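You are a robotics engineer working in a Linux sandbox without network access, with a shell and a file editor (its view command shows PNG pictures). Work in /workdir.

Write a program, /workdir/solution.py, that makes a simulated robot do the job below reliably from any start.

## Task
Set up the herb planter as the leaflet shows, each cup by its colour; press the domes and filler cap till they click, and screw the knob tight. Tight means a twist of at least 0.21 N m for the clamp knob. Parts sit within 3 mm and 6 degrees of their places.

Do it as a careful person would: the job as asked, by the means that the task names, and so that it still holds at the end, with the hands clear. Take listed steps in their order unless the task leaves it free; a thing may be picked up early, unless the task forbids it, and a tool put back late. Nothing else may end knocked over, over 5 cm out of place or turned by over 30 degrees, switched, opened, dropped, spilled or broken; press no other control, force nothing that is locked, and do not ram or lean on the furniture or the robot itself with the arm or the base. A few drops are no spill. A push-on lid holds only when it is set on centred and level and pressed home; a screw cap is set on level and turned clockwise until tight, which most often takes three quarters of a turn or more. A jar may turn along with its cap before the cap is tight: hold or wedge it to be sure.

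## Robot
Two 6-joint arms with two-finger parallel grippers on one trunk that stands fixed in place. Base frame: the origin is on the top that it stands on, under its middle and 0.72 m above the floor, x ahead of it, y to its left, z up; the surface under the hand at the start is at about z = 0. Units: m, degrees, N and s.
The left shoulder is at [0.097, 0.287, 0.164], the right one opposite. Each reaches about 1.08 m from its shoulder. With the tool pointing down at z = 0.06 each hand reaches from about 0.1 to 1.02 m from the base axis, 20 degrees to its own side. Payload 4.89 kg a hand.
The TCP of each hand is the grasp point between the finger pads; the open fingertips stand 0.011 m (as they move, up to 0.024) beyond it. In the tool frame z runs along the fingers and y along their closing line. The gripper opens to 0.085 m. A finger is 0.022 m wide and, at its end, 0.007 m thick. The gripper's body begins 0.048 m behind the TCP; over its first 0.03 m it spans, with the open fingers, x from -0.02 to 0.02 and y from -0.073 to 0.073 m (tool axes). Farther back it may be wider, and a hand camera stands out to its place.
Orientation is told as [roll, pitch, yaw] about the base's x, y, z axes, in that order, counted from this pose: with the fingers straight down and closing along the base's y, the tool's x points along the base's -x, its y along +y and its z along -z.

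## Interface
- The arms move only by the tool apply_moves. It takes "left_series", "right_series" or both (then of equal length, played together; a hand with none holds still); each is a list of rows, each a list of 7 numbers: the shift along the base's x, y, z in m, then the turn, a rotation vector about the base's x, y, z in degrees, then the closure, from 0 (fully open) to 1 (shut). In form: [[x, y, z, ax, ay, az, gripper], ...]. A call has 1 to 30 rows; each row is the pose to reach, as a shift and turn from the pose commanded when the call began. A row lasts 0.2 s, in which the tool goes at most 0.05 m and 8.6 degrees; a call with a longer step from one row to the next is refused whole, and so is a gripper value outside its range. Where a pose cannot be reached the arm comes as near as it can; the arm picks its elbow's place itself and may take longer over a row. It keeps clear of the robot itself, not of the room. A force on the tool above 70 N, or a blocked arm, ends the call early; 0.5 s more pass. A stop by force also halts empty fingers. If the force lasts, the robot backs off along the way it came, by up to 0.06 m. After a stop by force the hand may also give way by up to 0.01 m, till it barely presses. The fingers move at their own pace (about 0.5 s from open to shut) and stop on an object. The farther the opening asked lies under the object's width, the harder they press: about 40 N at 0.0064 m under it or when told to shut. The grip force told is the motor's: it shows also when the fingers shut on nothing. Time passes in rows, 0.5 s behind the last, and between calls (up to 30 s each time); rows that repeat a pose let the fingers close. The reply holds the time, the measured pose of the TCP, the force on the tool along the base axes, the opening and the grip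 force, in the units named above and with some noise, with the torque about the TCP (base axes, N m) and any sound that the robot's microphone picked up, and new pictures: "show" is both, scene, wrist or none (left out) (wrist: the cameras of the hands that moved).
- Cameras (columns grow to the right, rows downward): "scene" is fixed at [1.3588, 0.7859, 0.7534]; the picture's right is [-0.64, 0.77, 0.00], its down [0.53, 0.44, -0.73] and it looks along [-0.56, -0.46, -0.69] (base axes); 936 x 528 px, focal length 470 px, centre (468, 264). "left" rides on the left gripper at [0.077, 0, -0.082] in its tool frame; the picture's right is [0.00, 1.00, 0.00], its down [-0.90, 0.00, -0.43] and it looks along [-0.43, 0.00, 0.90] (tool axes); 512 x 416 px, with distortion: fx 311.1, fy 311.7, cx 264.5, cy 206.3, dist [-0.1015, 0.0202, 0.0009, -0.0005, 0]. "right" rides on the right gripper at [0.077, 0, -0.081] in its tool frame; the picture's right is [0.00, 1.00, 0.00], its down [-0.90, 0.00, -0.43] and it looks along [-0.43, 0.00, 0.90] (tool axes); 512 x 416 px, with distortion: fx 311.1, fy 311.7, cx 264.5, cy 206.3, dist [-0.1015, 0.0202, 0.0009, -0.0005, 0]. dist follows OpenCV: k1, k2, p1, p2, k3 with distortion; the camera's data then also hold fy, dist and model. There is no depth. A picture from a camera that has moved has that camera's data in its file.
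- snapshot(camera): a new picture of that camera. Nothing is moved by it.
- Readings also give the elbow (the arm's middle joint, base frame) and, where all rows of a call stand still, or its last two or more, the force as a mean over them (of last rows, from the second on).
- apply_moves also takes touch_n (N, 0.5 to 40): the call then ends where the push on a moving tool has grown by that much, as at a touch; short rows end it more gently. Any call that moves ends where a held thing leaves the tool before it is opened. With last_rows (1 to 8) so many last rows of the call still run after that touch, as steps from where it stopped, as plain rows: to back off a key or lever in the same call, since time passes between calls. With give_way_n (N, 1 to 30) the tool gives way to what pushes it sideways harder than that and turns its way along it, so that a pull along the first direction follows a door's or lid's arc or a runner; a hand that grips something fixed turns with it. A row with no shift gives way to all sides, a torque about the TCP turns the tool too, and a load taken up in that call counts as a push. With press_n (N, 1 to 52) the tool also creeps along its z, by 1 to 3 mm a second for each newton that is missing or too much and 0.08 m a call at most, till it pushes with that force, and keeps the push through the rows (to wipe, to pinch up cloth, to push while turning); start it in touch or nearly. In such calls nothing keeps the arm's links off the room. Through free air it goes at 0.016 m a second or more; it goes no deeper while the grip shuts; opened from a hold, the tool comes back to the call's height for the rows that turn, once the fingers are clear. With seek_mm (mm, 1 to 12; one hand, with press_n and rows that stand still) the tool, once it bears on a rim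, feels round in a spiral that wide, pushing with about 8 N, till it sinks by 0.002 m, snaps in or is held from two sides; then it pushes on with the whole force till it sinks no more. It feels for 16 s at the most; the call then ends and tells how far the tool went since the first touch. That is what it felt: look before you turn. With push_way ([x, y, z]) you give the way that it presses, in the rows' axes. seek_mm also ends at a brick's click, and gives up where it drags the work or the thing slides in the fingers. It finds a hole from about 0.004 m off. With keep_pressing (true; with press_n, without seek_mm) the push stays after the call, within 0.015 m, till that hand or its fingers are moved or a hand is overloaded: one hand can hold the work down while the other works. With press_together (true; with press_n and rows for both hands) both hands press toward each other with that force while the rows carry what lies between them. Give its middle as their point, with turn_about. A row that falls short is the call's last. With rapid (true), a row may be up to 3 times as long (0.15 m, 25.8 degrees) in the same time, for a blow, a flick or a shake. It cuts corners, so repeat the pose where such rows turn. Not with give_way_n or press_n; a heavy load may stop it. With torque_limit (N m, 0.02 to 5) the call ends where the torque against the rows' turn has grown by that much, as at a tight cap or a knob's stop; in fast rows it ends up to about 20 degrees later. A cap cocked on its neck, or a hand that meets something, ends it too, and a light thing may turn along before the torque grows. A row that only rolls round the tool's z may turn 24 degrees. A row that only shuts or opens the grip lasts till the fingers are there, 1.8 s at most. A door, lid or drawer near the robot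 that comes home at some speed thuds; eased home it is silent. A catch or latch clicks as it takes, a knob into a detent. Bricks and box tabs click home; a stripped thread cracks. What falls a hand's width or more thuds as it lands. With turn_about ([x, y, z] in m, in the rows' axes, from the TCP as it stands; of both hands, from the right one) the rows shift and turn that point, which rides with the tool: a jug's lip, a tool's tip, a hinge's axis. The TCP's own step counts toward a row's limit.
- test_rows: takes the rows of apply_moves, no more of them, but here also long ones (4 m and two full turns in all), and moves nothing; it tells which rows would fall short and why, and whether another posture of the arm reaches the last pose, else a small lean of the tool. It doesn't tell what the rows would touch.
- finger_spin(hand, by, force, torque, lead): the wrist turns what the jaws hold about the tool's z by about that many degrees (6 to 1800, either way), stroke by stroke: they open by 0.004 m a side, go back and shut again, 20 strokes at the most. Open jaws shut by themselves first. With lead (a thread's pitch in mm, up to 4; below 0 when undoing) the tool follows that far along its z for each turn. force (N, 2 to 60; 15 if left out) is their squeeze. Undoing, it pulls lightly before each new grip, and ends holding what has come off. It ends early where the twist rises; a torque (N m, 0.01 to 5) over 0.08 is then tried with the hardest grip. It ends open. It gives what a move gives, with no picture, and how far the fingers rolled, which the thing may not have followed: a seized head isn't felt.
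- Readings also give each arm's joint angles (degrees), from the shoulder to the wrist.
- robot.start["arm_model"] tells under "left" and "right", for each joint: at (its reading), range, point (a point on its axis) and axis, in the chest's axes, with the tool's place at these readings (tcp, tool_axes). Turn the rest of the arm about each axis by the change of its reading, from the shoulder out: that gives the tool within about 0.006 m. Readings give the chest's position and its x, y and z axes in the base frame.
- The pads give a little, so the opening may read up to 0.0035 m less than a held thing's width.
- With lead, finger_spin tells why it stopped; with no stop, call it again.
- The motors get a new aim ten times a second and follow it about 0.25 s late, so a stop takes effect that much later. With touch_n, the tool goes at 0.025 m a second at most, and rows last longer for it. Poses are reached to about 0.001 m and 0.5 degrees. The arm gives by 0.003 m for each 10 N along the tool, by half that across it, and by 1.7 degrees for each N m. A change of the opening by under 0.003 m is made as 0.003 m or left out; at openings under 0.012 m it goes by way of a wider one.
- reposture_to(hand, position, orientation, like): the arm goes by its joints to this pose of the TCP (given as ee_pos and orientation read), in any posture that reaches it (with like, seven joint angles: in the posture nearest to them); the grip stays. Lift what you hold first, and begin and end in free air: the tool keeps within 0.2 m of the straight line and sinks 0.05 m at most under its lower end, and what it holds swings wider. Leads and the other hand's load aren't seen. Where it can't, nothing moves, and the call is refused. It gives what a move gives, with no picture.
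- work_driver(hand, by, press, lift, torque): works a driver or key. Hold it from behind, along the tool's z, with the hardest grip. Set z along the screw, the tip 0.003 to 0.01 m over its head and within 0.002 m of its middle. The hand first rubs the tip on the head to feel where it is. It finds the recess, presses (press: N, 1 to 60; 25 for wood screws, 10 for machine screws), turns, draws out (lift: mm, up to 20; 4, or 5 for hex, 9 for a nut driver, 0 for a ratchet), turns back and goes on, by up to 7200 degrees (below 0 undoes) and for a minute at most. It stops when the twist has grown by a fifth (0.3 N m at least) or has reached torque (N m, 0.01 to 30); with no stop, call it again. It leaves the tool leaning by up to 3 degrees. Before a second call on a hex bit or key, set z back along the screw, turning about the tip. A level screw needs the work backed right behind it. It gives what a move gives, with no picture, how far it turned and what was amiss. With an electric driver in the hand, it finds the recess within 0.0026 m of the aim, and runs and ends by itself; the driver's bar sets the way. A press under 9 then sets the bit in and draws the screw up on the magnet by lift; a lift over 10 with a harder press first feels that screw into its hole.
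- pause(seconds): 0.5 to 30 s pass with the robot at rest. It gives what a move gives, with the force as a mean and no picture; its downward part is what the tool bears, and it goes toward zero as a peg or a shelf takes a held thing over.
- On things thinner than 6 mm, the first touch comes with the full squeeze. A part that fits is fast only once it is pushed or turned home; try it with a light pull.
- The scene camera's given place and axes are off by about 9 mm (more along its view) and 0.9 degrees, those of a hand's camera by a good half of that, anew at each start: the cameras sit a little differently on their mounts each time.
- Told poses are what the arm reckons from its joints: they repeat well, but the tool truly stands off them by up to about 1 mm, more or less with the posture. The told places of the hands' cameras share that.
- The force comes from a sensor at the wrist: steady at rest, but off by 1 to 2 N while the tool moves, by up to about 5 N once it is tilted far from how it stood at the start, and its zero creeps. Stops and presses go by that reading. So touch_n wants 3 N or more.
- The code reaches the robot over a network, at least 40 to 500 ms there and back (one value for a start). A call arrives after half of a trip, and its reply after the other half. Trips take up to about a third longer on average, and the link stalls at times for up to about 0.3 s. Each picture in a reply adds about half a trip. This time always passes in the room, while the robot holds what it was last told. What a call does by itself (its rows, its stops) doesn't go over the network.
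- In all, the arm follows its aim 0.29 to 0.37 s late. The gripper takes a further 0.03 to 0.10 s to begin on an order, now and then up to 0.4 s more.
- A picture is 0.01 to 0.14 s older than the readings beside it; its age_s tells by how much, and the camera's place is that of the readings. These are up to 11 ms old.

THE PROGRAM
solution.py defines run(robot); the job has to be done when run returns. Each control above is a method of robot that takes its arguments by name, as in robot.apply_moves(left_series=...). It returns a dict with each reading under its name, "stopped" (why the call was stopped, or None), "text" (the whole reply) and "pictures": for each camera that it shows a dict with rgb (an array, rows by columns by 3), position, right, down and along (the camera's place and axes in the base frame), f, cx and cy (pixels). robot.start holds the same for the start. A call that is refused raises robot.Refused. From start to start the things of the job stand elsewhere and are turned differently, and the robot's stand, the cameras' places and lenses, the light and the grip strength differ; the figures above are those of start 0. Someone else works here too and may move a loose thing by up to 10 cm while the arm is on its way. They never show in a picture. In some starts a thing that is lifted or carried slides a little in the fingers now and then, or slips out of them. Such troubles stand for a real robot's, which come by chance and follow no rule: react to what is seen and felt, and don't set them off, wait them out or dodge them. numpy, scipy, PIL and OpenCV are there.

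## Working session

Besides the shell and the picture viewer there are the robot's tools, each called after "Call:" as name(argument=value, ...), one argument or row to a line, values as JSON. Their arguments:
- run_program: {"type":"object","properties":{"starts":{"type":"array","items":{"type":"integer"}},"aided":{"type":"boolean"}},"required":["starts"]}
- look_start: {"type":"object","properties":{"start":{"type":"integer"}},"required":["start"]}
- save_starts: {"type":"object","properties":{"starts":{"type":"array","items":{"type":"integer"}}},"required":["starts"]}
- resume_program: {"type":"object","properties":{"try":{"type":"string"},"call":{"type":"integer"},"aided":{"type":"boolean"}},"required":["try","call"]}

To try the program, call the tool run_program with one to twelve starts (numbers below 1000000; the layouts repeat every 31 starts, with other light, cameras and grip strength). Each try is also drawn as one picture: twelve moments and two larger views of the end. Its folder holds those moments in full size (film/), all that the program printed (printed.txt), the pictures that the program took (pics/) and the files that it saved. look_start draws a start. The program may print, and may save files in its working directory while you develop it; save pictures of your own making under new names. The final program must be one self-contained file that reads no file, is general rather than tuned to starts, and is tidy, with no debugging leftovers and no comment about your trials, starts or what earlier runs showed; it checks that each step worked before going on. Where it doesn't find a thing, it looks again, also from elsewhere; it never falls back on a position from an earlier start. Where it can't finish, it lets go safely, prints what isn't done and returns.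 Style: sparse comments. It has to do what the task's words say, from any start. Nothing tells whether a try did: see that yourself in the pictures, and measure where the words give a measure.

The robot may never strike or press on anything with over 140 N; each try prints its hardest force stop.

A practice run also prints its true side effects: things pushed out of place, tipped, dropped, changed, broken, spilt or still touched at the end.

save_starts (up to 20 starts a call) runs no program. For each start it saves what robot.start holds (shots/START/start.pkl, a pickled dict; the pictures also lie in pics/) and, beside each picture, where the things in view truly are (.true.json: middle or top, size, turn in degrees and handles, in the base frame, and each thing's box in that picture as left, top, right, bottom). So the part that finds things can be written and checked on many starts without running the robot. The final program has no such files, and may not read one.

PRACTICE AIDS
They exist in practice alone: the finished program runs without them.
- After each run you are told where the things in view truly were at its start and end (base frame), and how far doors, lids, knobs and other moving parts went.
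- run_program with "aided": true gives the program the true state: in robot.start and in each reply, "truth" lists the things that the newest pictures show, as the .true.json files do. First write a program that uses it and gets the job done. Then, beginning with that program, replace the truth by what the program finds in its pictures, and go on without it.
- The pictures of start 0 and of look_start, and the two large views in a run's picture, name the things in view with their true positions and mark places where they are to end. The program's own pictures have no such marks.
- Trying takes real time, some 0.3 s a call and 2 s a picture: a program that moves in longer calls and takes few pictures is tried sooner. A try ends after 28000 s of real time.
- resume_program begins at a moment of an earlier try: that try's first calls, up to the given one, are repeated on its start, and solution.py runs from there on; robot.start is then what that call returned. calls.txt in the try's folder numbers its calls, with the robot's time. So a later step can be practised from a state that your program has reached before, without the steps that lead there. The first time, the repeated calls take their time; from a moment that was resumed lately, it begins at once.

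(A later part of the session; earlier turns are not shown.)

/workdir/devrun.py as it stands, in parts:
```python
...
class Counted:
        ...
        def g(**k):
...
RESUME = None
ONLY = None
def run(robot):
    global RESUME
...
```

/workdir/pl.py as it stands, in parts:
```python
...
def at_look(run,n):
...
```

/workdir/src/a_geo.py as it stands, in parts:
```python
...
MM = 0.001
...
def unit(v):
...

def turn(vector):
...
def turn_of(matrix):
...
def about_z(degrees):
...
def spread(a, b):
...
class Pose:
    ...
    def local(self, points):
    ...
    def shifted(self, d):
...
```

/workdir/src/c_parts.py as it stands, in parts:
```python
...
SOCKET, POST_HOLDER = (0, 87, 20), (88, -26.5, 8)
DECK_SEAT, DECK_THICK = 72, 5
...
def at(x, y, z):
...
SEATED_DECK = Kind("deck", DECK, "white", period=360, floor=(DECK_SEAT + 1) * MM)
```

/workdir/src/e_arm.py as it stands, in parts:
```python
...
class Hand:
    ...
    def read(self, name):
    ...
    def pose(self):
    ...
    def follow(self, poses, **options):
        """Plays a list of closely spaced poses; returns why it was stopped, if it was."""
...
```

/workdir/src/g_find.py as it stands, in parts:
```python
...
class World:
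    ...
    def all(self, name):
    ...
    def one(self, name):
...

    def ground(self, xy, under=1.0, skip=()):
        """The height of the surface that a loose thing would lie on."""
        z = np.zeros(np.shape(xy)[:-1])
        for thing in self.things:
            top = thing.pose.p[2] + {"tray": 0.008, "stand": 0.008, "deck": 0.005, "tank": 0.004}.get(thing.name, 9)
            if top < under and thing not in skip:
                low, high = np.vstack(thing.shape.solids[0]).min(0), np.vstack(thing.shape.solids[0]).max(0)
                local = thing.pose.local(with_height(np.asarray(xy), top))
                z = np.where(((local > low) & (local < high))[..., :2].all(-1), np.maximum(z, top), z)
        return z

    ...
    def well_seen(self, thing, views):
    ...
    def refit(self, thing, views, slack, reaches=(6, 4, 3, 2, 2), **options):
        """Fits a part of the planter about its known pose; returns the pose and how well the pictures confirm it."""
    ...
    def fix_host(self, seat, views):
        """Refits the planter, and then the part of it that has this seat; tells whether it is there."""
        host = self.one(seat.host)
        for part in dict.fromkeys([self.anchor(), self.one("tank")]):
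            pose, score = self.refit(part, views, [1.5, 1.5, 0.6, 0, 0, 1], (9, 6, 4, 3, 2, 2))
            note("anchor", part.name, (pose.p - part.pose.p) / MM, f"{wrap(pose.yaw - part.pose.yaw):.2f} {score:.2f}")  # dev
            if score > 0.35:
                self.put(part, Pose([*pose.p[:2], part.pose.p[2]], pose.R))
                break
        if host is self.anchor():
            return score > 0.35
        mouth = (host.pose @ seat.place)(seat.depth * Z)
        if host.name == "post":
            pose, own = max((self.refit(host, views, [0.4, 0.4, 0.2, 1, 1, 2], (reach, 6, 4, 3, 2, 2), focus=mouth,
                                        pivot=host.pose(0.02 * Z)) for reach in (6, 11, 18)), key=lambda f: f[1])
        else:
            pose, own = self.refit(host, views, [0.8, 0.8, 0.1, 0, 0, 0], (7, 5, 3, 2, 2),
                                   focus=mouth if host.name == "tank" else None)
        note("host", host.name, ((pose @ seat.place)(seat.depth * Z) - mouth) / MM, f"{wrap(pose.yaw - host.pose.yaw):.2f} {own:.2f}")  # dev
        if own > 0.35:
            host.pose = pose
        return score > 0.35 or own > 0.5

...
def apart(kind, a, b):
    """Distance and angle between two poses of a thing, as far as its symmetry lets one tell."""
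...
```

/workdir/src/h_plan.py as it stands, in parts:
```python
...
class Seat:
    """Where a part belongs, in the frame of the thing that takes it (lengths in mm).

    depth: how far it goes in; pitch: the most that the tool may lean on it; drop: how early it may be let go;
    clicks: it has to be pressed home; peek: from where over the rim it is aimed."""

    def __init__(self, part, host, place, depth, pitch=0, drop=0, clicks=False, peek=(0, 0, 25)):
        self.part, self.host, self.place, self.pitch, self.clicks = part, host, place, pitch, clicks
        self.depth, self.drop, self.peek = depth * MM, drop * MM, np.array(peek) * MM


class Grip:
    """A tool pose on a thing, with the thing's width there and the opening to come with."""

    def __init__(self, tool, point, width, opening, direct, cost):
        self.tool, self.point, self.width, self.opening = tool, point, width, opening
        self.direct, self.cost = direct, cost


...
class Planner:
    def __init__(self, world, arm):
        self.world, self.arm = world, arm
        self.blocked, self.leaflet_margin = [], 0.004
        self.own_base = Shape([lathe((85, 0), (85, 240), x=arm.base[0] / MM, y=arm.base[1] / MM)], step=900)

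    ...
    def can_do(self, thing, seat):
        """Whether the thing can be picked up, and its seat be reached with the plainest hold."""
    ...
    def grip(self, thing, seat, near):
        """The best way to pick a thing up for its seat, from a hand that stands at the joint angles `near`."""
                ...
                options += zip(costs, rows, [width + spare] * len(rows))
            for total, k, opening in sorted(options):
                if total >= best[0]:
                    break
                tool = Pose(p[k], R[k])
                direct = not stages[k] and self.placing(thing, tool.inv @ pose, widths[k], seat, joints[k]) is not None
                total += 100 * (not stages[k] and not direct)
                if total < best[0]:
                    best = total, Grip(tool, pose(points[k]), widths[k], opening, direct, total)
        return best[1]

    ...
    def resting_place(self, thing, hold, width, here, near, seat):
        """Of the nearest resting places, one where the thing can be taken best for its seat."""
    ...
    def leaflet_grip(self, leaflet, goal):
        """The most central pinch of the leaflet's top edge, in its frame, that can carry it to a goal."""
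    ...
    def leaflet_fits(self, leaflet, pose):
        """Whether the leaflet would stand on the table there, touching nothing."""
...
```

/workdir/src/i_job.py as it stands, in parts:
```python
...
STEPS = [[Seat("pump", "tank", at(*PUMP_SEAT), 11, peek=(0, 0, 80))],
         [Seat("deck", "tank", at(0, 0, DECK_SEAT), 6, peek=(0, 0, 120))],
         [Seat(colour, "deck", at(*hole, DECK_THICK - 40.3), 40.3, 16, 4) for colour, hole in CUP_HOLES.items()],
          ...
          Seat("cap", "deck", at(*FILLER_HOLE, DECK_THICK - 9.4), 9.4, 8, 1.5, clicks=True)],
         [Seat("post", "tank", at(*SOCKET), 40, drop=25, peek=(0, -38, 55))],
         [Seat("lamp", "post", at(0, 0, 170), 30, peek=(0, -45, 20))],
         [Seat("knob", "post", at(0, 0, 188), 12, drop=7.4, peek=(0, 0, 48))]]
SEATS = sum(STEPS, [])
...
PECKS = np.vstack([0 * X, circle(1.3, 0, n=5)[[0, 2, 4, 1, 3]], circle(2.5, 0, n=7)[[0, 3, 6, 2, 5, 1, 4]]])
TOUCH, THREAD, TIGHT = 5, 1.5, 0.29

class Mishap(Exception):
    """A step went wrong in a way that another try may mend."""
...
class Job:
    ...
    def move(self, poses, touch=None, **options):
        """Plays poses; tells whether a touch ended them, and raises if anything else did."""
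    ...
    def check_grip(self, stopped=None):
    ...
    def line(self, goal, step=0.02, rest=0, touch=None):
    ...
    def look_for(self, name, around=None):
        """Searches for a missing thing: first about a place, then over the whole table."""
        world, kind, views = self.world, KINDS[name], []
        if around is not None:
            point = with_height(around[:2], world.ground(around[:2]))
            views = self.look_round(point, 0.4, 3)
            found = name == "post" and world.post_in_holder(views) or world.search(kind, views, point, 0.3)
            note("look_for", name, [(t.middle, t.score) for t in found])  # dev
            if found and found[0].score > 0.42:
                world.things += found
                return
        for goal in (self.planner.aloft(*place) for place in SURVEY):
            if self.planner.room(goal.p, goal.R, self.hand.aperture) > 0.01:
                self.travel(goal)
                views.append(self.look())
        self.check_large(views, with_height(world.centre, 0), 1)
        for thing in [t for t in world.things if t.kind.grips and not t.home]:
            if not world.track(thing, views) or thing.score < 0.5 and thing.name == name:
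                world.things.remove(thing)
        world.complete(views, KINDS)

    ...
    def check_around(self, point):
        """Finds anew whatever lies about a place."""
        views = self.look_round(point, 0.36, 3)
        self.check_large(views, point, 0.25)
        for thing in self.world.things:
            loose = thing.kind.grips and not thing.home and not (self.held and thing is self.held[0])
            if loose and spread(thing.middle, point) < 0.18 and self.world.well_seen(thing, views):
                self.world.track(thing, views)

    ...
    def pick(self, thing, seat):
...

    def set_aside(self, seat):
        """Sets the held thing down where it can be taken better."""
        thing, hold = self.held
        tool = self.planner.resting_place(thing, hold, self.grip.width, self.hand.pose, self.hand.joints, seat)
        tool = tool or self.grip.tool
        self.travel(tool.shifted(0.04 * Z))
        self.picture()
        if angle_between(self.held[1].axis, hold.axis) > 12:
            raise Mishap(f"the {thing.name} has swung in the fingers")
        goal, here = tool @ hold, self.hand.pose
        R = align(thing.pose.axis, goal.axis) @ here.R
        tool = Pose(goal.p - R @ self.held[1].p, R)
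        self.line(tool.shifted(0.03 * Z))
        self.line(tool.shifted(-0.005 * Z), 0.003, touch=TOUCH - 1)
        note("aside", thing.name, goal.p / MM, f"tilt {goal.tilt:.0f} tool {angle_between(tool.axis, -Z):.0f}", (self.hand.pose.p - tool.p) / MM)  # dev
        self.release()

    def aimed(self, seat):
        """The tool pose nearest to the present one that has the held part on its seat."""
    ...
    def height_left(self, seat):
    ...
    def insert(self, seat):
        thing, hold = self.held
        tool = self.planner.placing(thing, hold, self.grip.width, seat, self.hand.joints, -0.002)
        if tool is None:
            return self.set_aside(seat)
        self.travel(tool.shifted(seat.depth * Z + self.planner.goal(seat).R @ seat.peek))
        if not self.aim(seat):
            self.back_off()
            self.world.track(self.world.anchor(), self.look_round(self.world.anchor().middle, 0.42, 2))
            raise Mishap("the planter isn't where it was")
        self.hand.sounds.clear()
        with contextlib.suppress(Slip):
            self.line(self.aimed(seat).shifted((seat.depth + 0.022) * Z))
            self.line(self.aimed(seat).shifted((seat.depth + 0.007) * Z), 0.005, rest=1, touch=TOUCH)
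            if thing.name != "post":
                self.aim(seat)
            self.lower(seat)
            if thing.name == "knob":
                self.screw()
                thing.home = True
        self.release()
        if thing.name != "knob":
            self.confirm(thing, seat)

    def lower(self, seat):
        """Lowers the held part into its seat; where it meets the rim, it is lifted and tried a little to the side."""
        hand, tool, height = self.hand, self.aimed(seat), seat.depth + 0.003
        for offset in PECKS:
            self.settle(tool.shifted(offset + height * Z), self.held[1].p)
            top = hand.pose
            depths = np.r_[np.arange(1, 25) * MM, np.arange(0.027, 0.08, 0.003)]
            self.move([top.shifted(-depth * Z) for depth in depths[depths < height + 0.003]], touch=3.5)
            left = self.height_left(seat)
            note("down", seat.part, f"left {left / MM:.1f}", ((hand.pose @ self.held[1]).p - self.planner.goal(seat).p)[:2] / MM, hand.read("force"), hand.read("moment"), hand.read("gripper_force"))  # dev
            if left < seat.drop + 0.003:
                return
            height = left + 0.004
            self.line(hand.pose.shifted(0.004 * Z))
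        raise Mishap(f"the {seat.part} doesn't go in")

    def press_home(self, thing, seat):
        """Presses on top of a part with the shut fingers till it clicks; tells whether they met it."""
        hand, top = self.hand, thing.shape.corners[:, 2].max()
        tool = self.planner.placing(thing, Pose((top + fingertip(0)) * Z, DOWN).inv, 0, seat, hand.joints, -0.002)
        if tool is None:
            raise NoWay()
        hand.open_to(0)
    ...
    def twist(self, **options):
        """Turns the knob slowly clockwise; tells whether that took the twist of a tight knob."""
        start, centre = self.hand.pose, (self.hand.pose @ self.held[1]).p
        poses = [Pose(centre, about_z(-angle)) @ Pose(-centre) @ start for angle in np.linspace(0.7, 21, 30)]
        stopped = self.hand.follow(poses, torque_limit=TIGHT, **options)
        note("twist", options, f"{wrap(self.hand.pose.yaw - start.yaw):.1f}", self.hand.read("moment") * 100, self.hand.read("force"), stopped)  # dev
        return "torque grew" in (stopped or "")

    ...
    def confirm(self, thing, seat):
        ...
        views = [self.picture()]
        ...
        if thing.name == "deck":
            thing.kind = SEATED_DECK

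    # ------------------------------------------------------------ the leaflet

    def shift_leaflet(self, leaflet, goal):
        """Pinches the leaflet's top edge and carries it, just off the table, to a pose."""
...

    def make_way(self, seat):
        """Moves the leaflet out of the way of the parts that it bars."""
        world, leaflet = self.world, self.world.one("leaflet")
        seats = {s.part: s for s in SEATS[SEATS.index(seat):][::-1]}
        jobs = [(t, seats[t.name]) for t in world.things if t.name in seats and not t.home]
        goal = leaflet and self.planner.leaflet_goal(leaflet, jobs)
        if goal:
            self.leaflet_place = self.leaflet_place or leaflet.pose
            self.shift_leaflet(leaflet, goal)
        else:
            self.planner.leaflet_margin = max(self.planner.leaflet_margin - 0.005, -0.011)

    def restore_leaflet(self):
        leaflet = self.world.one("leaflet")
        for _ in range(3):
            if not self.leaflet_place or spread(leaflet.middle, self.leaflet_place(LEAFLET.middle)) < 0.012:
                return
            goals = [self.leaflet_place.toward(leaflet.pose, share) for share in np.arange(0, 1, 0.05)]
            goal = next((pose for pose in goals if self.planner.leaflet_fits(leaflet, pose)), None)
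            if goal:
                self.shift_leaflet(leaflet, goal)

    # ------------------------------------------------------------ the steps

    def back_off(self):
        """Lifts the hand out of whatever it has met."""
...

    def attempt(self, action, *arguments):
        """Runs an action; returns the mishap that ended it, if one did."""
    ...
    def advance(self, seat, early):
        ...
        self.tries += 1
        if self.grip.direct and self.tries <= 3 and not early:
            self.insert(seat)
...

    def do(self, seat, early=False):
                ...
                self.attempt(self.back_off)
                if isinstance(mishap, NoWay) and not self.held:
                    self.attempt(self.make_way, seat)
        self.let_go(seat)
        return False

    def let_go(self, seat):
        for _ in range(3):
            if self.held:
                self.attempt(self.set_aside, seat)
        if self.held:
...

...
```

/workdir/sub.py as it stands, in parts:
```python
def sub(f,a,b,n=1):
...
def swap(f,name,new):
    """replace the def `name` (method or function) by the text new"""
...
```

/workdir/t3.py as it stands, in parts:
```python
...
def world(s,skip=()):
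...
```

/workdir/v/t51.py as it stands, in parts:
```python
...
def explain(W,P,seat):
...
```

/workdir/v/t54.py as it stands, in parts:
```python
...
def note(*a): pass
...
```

```bash
cd /workdir && grep -n -B6 -A7 "NoWay" runs/017_start135/log.txt | cut -c1-150; for s in 125 127 128 129 130 131 132 133 134 135; do echo "== $s $(grep -c 'down post' runs/017_start$s/log.txt) $(sed -n '/STEP 16 post/,/STEP 17/p' runs/017_start$s/log.txt | grep 'hold post\|host tank\|down post' | cut -d' ' -f3- | cut -c1-62 | head -3 | tr '\n' '|')"; done
```

```text
173-328 653s heard: snap
174-328 653s press 30 left [0.1 0.1 0.1] heard: snap [-4.6 -0.7 28.1]
175-329 654s ==== STEP 12 dome cpu 61
176-331 659s sight dome [ 0.3 -0.5 -0. ] tilt 0 score 0.59
177-333 664s track dome 0.33 [(array([63.6, 48.4,  0. ]), 0, 0.71)]
178-333 664s sight dome [63.6 48.4  0. ] tilt 0 score 0.71
179:333 664s MISHAP advance NoWay 
180-334 668s make_way ['dome'] 0 None
181-336 675s sight dome [0.1 0.4 0.5] tilt 11 score 0.63
182-338 678s sight dome [ 0.4 -0.4 -0.1] tilt 12 score 0.70
183-341 686s grip dome tilt 11 direct False w 41.3/42.8 [-0.8 -0.1  0. ] [-0.5  0.9  1.2] 7.3
184-342 687s resting [5]
185-344 691s hold dome [-0.2 -0.   0.1] -0.1 0.42 [-0.9  0.1  1.1] -0.3 0.59
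186-344 691s hold search dome [-0.9  0.1  1.1] -0.3 0.59
--
203-372 742s stopped touch
204-372 742s top left [-0.   0.1  1.6] [-0.7  0.5  1.4]
205-373 744s heard: snap
206-373 744s press 30 left [ 0.4 -0.  -0.1] heard: snap [-7.7 -0.4 29.7]
207-374 746s ==== STEP 13 dome cpu 71
208-376 751s sight dome [-0.7 -0.8 -0. ] tilt 0 score 0.65
209:376 751s MISHAP advance NoWay 
210-377 754s make_way ['dome'] 0 None
211-379 759s sight dome [0.1 0.  0. ] tilt 0 score 0.65
212-381 763s sight dome [ 0.4  0.4 -0. ] tilt 0 score 0.70
213-384 771s grip dome tilt 45 direct False w 41.9/42.8 [ 0.4 -0.5  0.1] [-1.3  1.7  2.6] 10.6
214-385 773s resting [7]
215-387 776s hold dome [-0.3 -0.  -0.2] 0.1 0.35 [-0.5 -0.  -1.4] -1.1 0.42
216-387 776s hold search dome [-0.5 -0.  -1.4] -1.1 0.42
== 125 1 hold post [-0.  -0.  -0.5] 0.1 0.72 [ 0.1  0.  -1.2] -0.1 0.77|host tank [-0.5 -0.1 -0. ] 0.00 0.72|down post left 0.6 [ 0.2 -0.3] [0.3 0.4 0.8] [0.1 0.2 0. ] 31.|
== 127 1 hold post [-0.1  0.3 -0.1] -0.1 0.70 [ 3.   0.8 -0. ] 0.9 0.71|host tank [-0.5  0.2  0. ] 0.00 0.74|down post left 0.2 [-0.5  0.9] [0.2 0.4 0.4] [-0.1  0.   0. ] |
== 128 1 hold post [-1.  -0.6 -0. ] -0.4 0.83 [-1.1 -0.9 -0.4] -0.6 0.8|host tank [-0.1 -0.5  0. ] 0.00 0.71|down post left -0.1 [ 0.4 -0.5] [-0.3  0.9  1.4] [-0.1 -0.   0|
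== 129 1 hold post [-0.4  0.2  0.1] -0.1 0.65 [-0.9  0.2  0.6] -0.1 0.6|host tank [-0.1 -0.1 -0. ] 0.00 0.70|down post left 0.0 [-0.3 -0.8] [0.2 1.  0.8] [-0.1  0.1  0. ] |
== 130 1 hold post [-0.1  0.1 -0.1] -0.0 0.70 [ 0.   0.2 -0.4] -0.0 0.7|host tank [-0.3 -0.  -0. ] 0.00 0.75|down post left 0.3 [ 0.1 -0.4] [0.1 0.8 0.8] [-0.1  0.   0. ] |
== 131 1 hold post [ 0.5  0.  -0.4] 0.3 0.81 [ 0.5  0.  -0.6] 0.2 0.81|host tank [0. 0. 0.] 0.00 0.00|down post left 0.2 [0.6 0.9] [ 0.5 -0.2  0.4] [0.1 0.1 0. ] 35|
== 132 1 hold post [-0.   0.3 -0.1] 0.1 0.70 [-1.   0.5 -0.1] -0.2 0.74|host tank [-0.4  0.  -0. ] 0.00 0.66|down post left 0.1 [0.  0.2] [ 0.7 -0.2  0.8] [ 0.   0.1 -0. ]|
== 133 2 hold post [-0.2 -0.4 -0.2] -0.1 0.83 [-0.1 -0.6 -0.5] -0.2 0.8|host tank [-0.4 -0.4  0. ] 0.00 0.69|down post left 40.0 [-0.9  0.4] [-1.1  0.9  1.6] [-0.1 -0.1  0|
== 134 1 hold post [-0.5 -0.2 -0.1] -0.2 0.85 [-0.4 -0.2 -0.6] -0.3 0.8|host tank [-0.3  0.1 -0. ] 0.00 0.57|down post left 2.7 [-0.1  0.3] [-0.2 -0.2  0.4] [0.1 0.  0. ] |
== 135 28 hold post [-0.2  0.3 -0.2] -0.1 0.73 [-0.1  0.6 -0.6] -0.2 0.7|host tank [0.1 0.1 0. ] -0.00 0.11|down post left 40.4 [-0.8 -1.1] [-0.2 -0.5  0.6] [ 0.1 -0.1  0|
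```

```bash
cd /workdir && cat > v/t56.py <<'E'
__name__='x'
exec(open('v/t51.py').read())
for n in (376,):
    W,P,T,w,h=at_look('017_start135',n)
    loose=[t for t in W.all('dome') if not t.home]; print([t.pose.p*1e3 for t in loose])
    W.things=[t for t in W.things if t.name!='dome' or t is loose[0]]
    explain(W,P,SEATS[13])
E
python v/t56.py
```

```text
[array([884., 847.,   0.])]
leaflet [431. 463.   0.] 43.61392797999246 tank [591. 352.   0.] 40.20754723301772 can False grip False [884. 847.   0.]
0.02 [0. 1. 0.] fits False inset 173 base 2 grip False can True
0.02 [1. 1. 0.] fits True inset 185 base 31 grip False can True
0.02 [-1.  1.  0.] fits False inset 184 base -3 grip False can True
0.05 [0. 1. 0.] fits False inset 143 base 3 grip False can True
0.05 [1. 1. 0.] fits True inset 164 base 52 grip False can True
0.05 [-1.  1.  0.] fits False inset 162 base -22 grip False can True
0.08 [0. 1. 0.] fits False inset 113 base 2 grip False can True
0.08 [1. 1. 0.] fits True inset 144 base 73 grip False can True
0.08 [-1.  1.  0.] fits False inset 140 base -42 grip False can True
0.11 [0. 1. 0.] fits False inset 83 base 2 grip False can True
0.11 [1. 1. 0.] fits True inset 123 base 94 grip False can True
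0.11 [-1.  1.  0.] fits False inset 119 base -57 grip False can True
0.14 [0. 1. 0.] fits False inset 53 base 2 grip False can True
0.14 [1. 1. 0.] fits True inset 102 base 115 grip False can True
0.14 [-1.  1.  0.] fits False inset 97 base -58 grip False can True
0.18 [0. 1. 0.] fits False inset 13 base 2 grip False can True
0.18 [1. 1. 0.] fits True inset 75 base 144 grip False can True
0.18 [-1.  1.  0.] fits False inset 68 base -31 grip False can True
```

```bash
cd /workdir && python - <<'E'
from sub import *
# planner
sub('h','self.blocked, self.leaflet_margin = [], 0.004','self.blocked, self.leaflet_margin = [], 0')
sub('h','''    """A tool pose on a thing, with the thing's width there and the opening to come with."""

    def __init__(self, tool, point, width, opening, direct, cost):
        self.tool, self.point, self.width, self.opening = tool, point, width, opening
        self.direct, self.cost = direct, cost
''','''    """A tool pose on a thing, its width there and the opening to come with; direct: it can go to its seat so held."""

    def __init__(self, tool, point, width, opening, seat, direct, cost):
        self.tool, self.point, self.width, self.opening = tool, point, width, opening
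        self.seat, self.direct, self.cost = seat, direct, cost
''')
sub('h','Grip(tool, pose(points[k]), widths[k], opening, direct, total)','Grip(tool, pose(points[k]), widths[k], opening, seat, direct, total)')
sub('h','''    clicks: it has to be pressed home; peek: from where over the rim it is aimed."""

    def __init__(self, part, host, place, depth, pitch=0, drop=0, clicks=False, peek=(0, 0, 25)):
        self.part, self.host, self.place, self.pitch, self.clicks = part, host, place, pitch, clicks
''','''    clicks: it has to be pressed home; peek: from where over the rim it is aimed; feel: the push to seek it with."""

    def __init__(self, part, host, place, depth, pitch=0, drop=0, clicks=False, peek=(0, 0, 25), feel=0):
        self.part, self.host, self.place, self.pitch, self.clicks, self.feel = part, host, place, pitch, clicks, feel
''')
swap('h','leaflet_goal','''
    def leaflet_goals(self, leaflet, jobs):
        """Places for the leaflet that free some of these parts: first those that free the most, then the nearest."""
        start, barred, goals = leaflet.pose, [job for job in jobs if not self.can_do(*job)], []
        with self.world.without(leaflet):
            barred = [job for job in barred if self.can_do(*job)]
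        for way in [far * unit(d) for far in (0.02, 0.05, 0.08, 0.11, 0.14, 0.18) for d in (Y, Y + X, Y - X, X)]:
            leaflet.pose, goal = start @ Pose(way), start @ Pose(way + 0.02 * unit(way))
            if self.leaflet_fits(leaflet, goal):
                goals.append((-sum(self.can_do(*job) for job in barred), len(goals), goal))
        leaflet.pose = start
        note("leaflet_goals", [t.name for t, _ in barred], [(g[0], start.local(g[2].p) / MM) for g in sorted(goals)[:3]])  # dev
        return [goal for freed, _, goal in sorted(goals) if freed]

    def obstacle(self, thing, seat):
        """The leaflet or the loose part that keeps a thing from being brought home, if one does."""
        if self.can_do(thing, seat):
            return None
        ends = [thing.middle, self.goal(seat).p]
        near = [t for t in self.world.loose() if t is not thing and spread(ends, t.middle).min() < 0.2]
        for suspect in near + self.world.all("leaflet"):
            with self.world.without(suspect):
                if self.can_do(thing, seat):
                    return suspect
        return None
''')
sub('g','''    def ground(self, xy, under=1.0, skip=()):''','''    def loose(self):
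        return [thing for thing in self.things if thing.kind.grips and not thing.home]

    @contextlib.contextmanager
    def without(self, thing):
        things, self.things = self.things, [other for other in self.things if other is not thing]
        yield
        self.things = things

    def ground(self, xy, under=1.0, skip=()):''')
sub('g','''            pose, score = self.refit(part, views, [1.5, 1.5, 0.6, 0, 0, 1], (9, 6, 4, 3, 2, 2))
''','''            pose, score = max((self.refit(part, views, [1.5, 1.5, 0.6, 0, 0, 1], reaches)
                               for reaches in ((3, 2, 2), (9, 6, 4, 3, 2, 2))), key=lambda f: f[1])
''')
# job
sub('i','''Seat("deck", "tank", at(0, 0, DECK_SEAT), 6, peek=(0, 0, 120))''','''Seat("deck", "tank", at(0, 0, DECK_SEAT), 10, peek=(0, 0, 116), feel=8)''')
sub('i','''40, drop=25, peek=(0, -38, 55))''','''40, drop=25, peek=(0, -38, 55), feel=4)''')
sub('i','''12, drop=7.4, peek=(0, 0, 48))''','''12, drop=7.4, peek=(0, 0, 48), feel=5)''')
sub('i','''TOUCH, THREAD, TIGHT''','''LADEN_POST = at(*SOCKET) @ Pose(0.02 * Z, turn(0.72 * X)) @ Pose(-0.02 * Z)
TOUCH, THREAD, TIGHT''')
sub('i','''            thing.kind = SEATED_DECK
''','''            thing.kind = SEATED_DECK
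        if thing.name == "lamp":  # Its weight tips the post to the end of its play.
            self.world.one("post").pose = self.world.one("tank").pose @ LADEN_POST
            thing.pose = self.planner.goal(seat)
''')
swap('i','settle','''
    def settle(self, goal, points=(0, 0, 0), within=0.4 * MM):
        """Corrects the pose till points that ride with the tool are where they should be."""
        for _ in range(4):
            self.line(goal, rest=1)
            here = self.hand.pose
            if spread(here(points), goal(points)).max() < within and np.linalg.norm(turn_of(here.R @ goal.R.T)) < 0.5:
                break
''')
swap('i','lower','''
    def lower(self, seat):
        """Lowers the held part into its seat; where it meets the rim, it is lifted and tried a little to the side."""
        hand, tool, height = self.hand, self.aimed(seat), seat.depth + 0.003
        corners = self.held[0].shape.corners
        for offset in PECKS:
            self.settle(tool.shifted(offset + height * Z), self.held[1](corners[corners[:, 2] < 0.002]))
            top = hand.pose
            depths = np.r_[np.arange(1, 25) * MM, np.arange(0.027, 0.08, 0.003)]
            self.move([top.shifted(-depth * Z) for depth in depths[depths < height + 0.003]], touch=3.5)
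            left = self.height_left(seat)
            note("down", seat.part, f"left {left / MM:.1f}", ((hand.pose @ self.held[1]).p - self.planner.goal(seat).p)[:2] / MM, hand.read("force"), hand.read("moment") * 100, hand.read("gripper_force"))  # dev
            if left > seat.drop + 0.003 and seat.feel and not offset.any():
                self.check_grip(hand.follow([hand.pose] * 2, press_n=seat.feel, seek_mm=4))
                left = self.height_left(seat)
                note("seek", f"left {left / MM:.1f}", ((hand.pose @ self.held[1]).p - self.planner.goal(seat).p)[:2] / MM, hand.read("force"), hand.read("moment") * 100, hand.said)  # dev
            if left < seat.drop + 0.003:
                return
            height = left + 0.004
            self.line(hand.pose.shifted(0.004 * Z))
        raise Mishap(f"the {seat.part} doesn't go in")
''')
sub('i','np.linspace(0.7, 21, 30)','np.linspace(0.5, 15, 30)')
sub('i','''    def set_aside(self, seat):''','''    def set_aside(self):''')
sub('i','''        thing, hold = self.held
        tool = self.planner.resting_place(thing, hold, self.grip.width, self.hand.pose, self.hand.joints, seat)
        tool = tool or self.grip.tool
''','''        (thing, hold), grip = self.held, self.grip
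        tool = self.planner.resting_place(thing, hold, grip.width, self.hand.pose, self.hand.joints, grip.seat)
        tool = tool or grip.tool
''')
sub('i','self.set_aside(seat)','self.set_aside()',0)
sub('i','self.attempt(self.set_aside, seat)','self.attempt(self.set_aside)')
sub('i','self.let_go(seat)','self.let_go()')
sub('i','def let_go(self, seat):','def let_go(self):')
sub('i','if self.grip.direct and self.tries <= 3 and not early:','if self.held[0] is self.part and self.grip.direct and self.tries <= 3 and not early:')
sub('i','if isinstance(mishap, NoWay) and not self.held:','if isinstance(mishap, NoWay) and self.part and not self.held:')
swap('i','make_way','''
    def move_leaflet(self, leaflet, goals):
        """Brings the leaflet to the first goal in reach; where it stands too near the shoulder, that may brush it."""
        planner, self.leaflet_place = self.planner, self.leaflet_place or leaflet.pose
        for margin, goal in itertools.product((0, -0.008, -0.016), goals):
            planner.leaflet_margin = margin
            if planner.leaflet_grip(leaflet, goal):
                note("move_leaflet", margin, leaflet.pose.local(goal.p) / MM)  # dev
                self.shift_leaflet(leaflet, goal)
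                planner.leaflet_margin = 0
                return
        planner.leaflet_margin = -0.008
''')
swap('i','restore_leaflet','''
    def restore_leaflet(self):
        leaflet, place = self.world.one("leaflet"), self.leaflet_place
        for _ in range(3 if place else 0):
            distance, angle = apart(leaflet.kind, leaflet.pose, place)
            note("restore", f"{distance / MM:.0f} {angle:.1f}")  # dev
            if distance < 0.03 and angle < 12:
                return
            ways = [0 * X] + [far * unit(d) for far in (0.012, 0.024) for d in (Y, Y + X, X, Y - X)]
            goals = [place @ Pose(way) for way in ways]
            self.move_leaflet(leaflet, [goal for goal in goals if self.planner.leaflet_fits(leaflet, goal)])
''')
sub('i','''    def back_off(self):''','''    def make_way(self, seat):
        """Moves the leaflet or a loose part away, where that bars the part in hand."""
        seats = {other.part: other for other in SEATS[SEATS.index(seat):][::-1] + [seat]}
        obstacle = self.planner.obstacle(self.part, seat)
        note("make_way", obstacle and obstacle.name)  # dev
        if obstacle and obstacle.name == "leaflet":
            jobs = [(thing, seats[thing.name]) for thing in self.world.loose() if thing.name in seats]
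            self.move_leaflet(obstacle, self.planner.leaflet_goals(obstacle, jobs))
        elif obstacle:
            self.pick(obstacle, next(other for other in SEATS if other.part == obstacle.name))
            self.set_aside()

    def back_off(self):''')
sub('i','''        seats = {other.part: other for other in SEATS[SEATS.index(seat):][::-1] + [seat]}
''','''        seats = {other.part: other for other in SEATS[::-1] + [seat]}
''')
sub('i','''            jobs = [(thing, seats[thing.name]) for thing in self.world.loose() if thing.name in seats]''','''            jobs = [(thing, seats[thing.name]) for thing in self.world.loose()]''')
sub('i','self.pick(obstacle, next(other for other in SEATS if other.part == obstacle.name))','self.pick(obstacle, seats[obstacle.name])')
sub('i','where that bars the part in hand','where that bars the part that is to come next')
sub('i','for thing in [t for t in world.things if t.kind.grips and not t.home]:','for thing in world.loose():')
sub('i','''        for thing in self.world.things:
            loose = thing.kind.grips and not thing.home and not (self.held and thing is self.held[0])
            if loose and spread(thing.middle, point) < 0.18 and self.world.well_seen(thing, views):''','''        for thing in self.world.loose():
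            if spread(thing.middle, point) < 0.18 and self.world.well_seen(thing, views):''')
E
grep -n "check_around\|seats\[" src/i_job.py
```

```text
187:    def check_around(self, point):
248:                self.check_around(thing.middle)
530:            jobs = [(thing, seats[thing.name]) for thing in self.world.loose()]
533:            self.pick(obstacle, seats[obstacle.name])
```

```bash
cd /workdir && python - <<'E'
from sub import *
sub('devrun.py','ONLY = None\n','''ONLY = [0, 1, 16, 17, 18]
INJECT = {"deck": 2, "post": 2.2, "knob": 2.2}
real_lower, real_aimed = Job.lower, Job.aimed
def injected(self, seat):
    rng = np.random.default_rng(self.robot.n); size = INJECT.get(seat.part, 0) if self.tries == 1 else 0
    off = size * MM * about_z(rng.uniform(0, 360)) @ X; yaw = rng.choice([0, 0.15, -0.3]) * (seat.part == "deck" and size > 0)
    if size: note("inject", off / MM, yaw)
    self.aimed = lambda s: Pose(real_aimed(self, s).p + off, about_z(yaw) @ real_aimed(self, s).R)
    try: real_lower(self, seat)
    finally: del self.aimed
Job.lower = injected
''')
E
./build.sh devrun.py && python -c "import solution" && rm -f log.txt; python v/t50.py 8 5 | cut -c1-200; cat build.sh
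```

```text
8 ['stick (True, 59)'] 3s
5 ['stick (True, 60)'] 3s
#!/bin/bash
cd /workdir; cat src/*.py "$@" > solution.py
```

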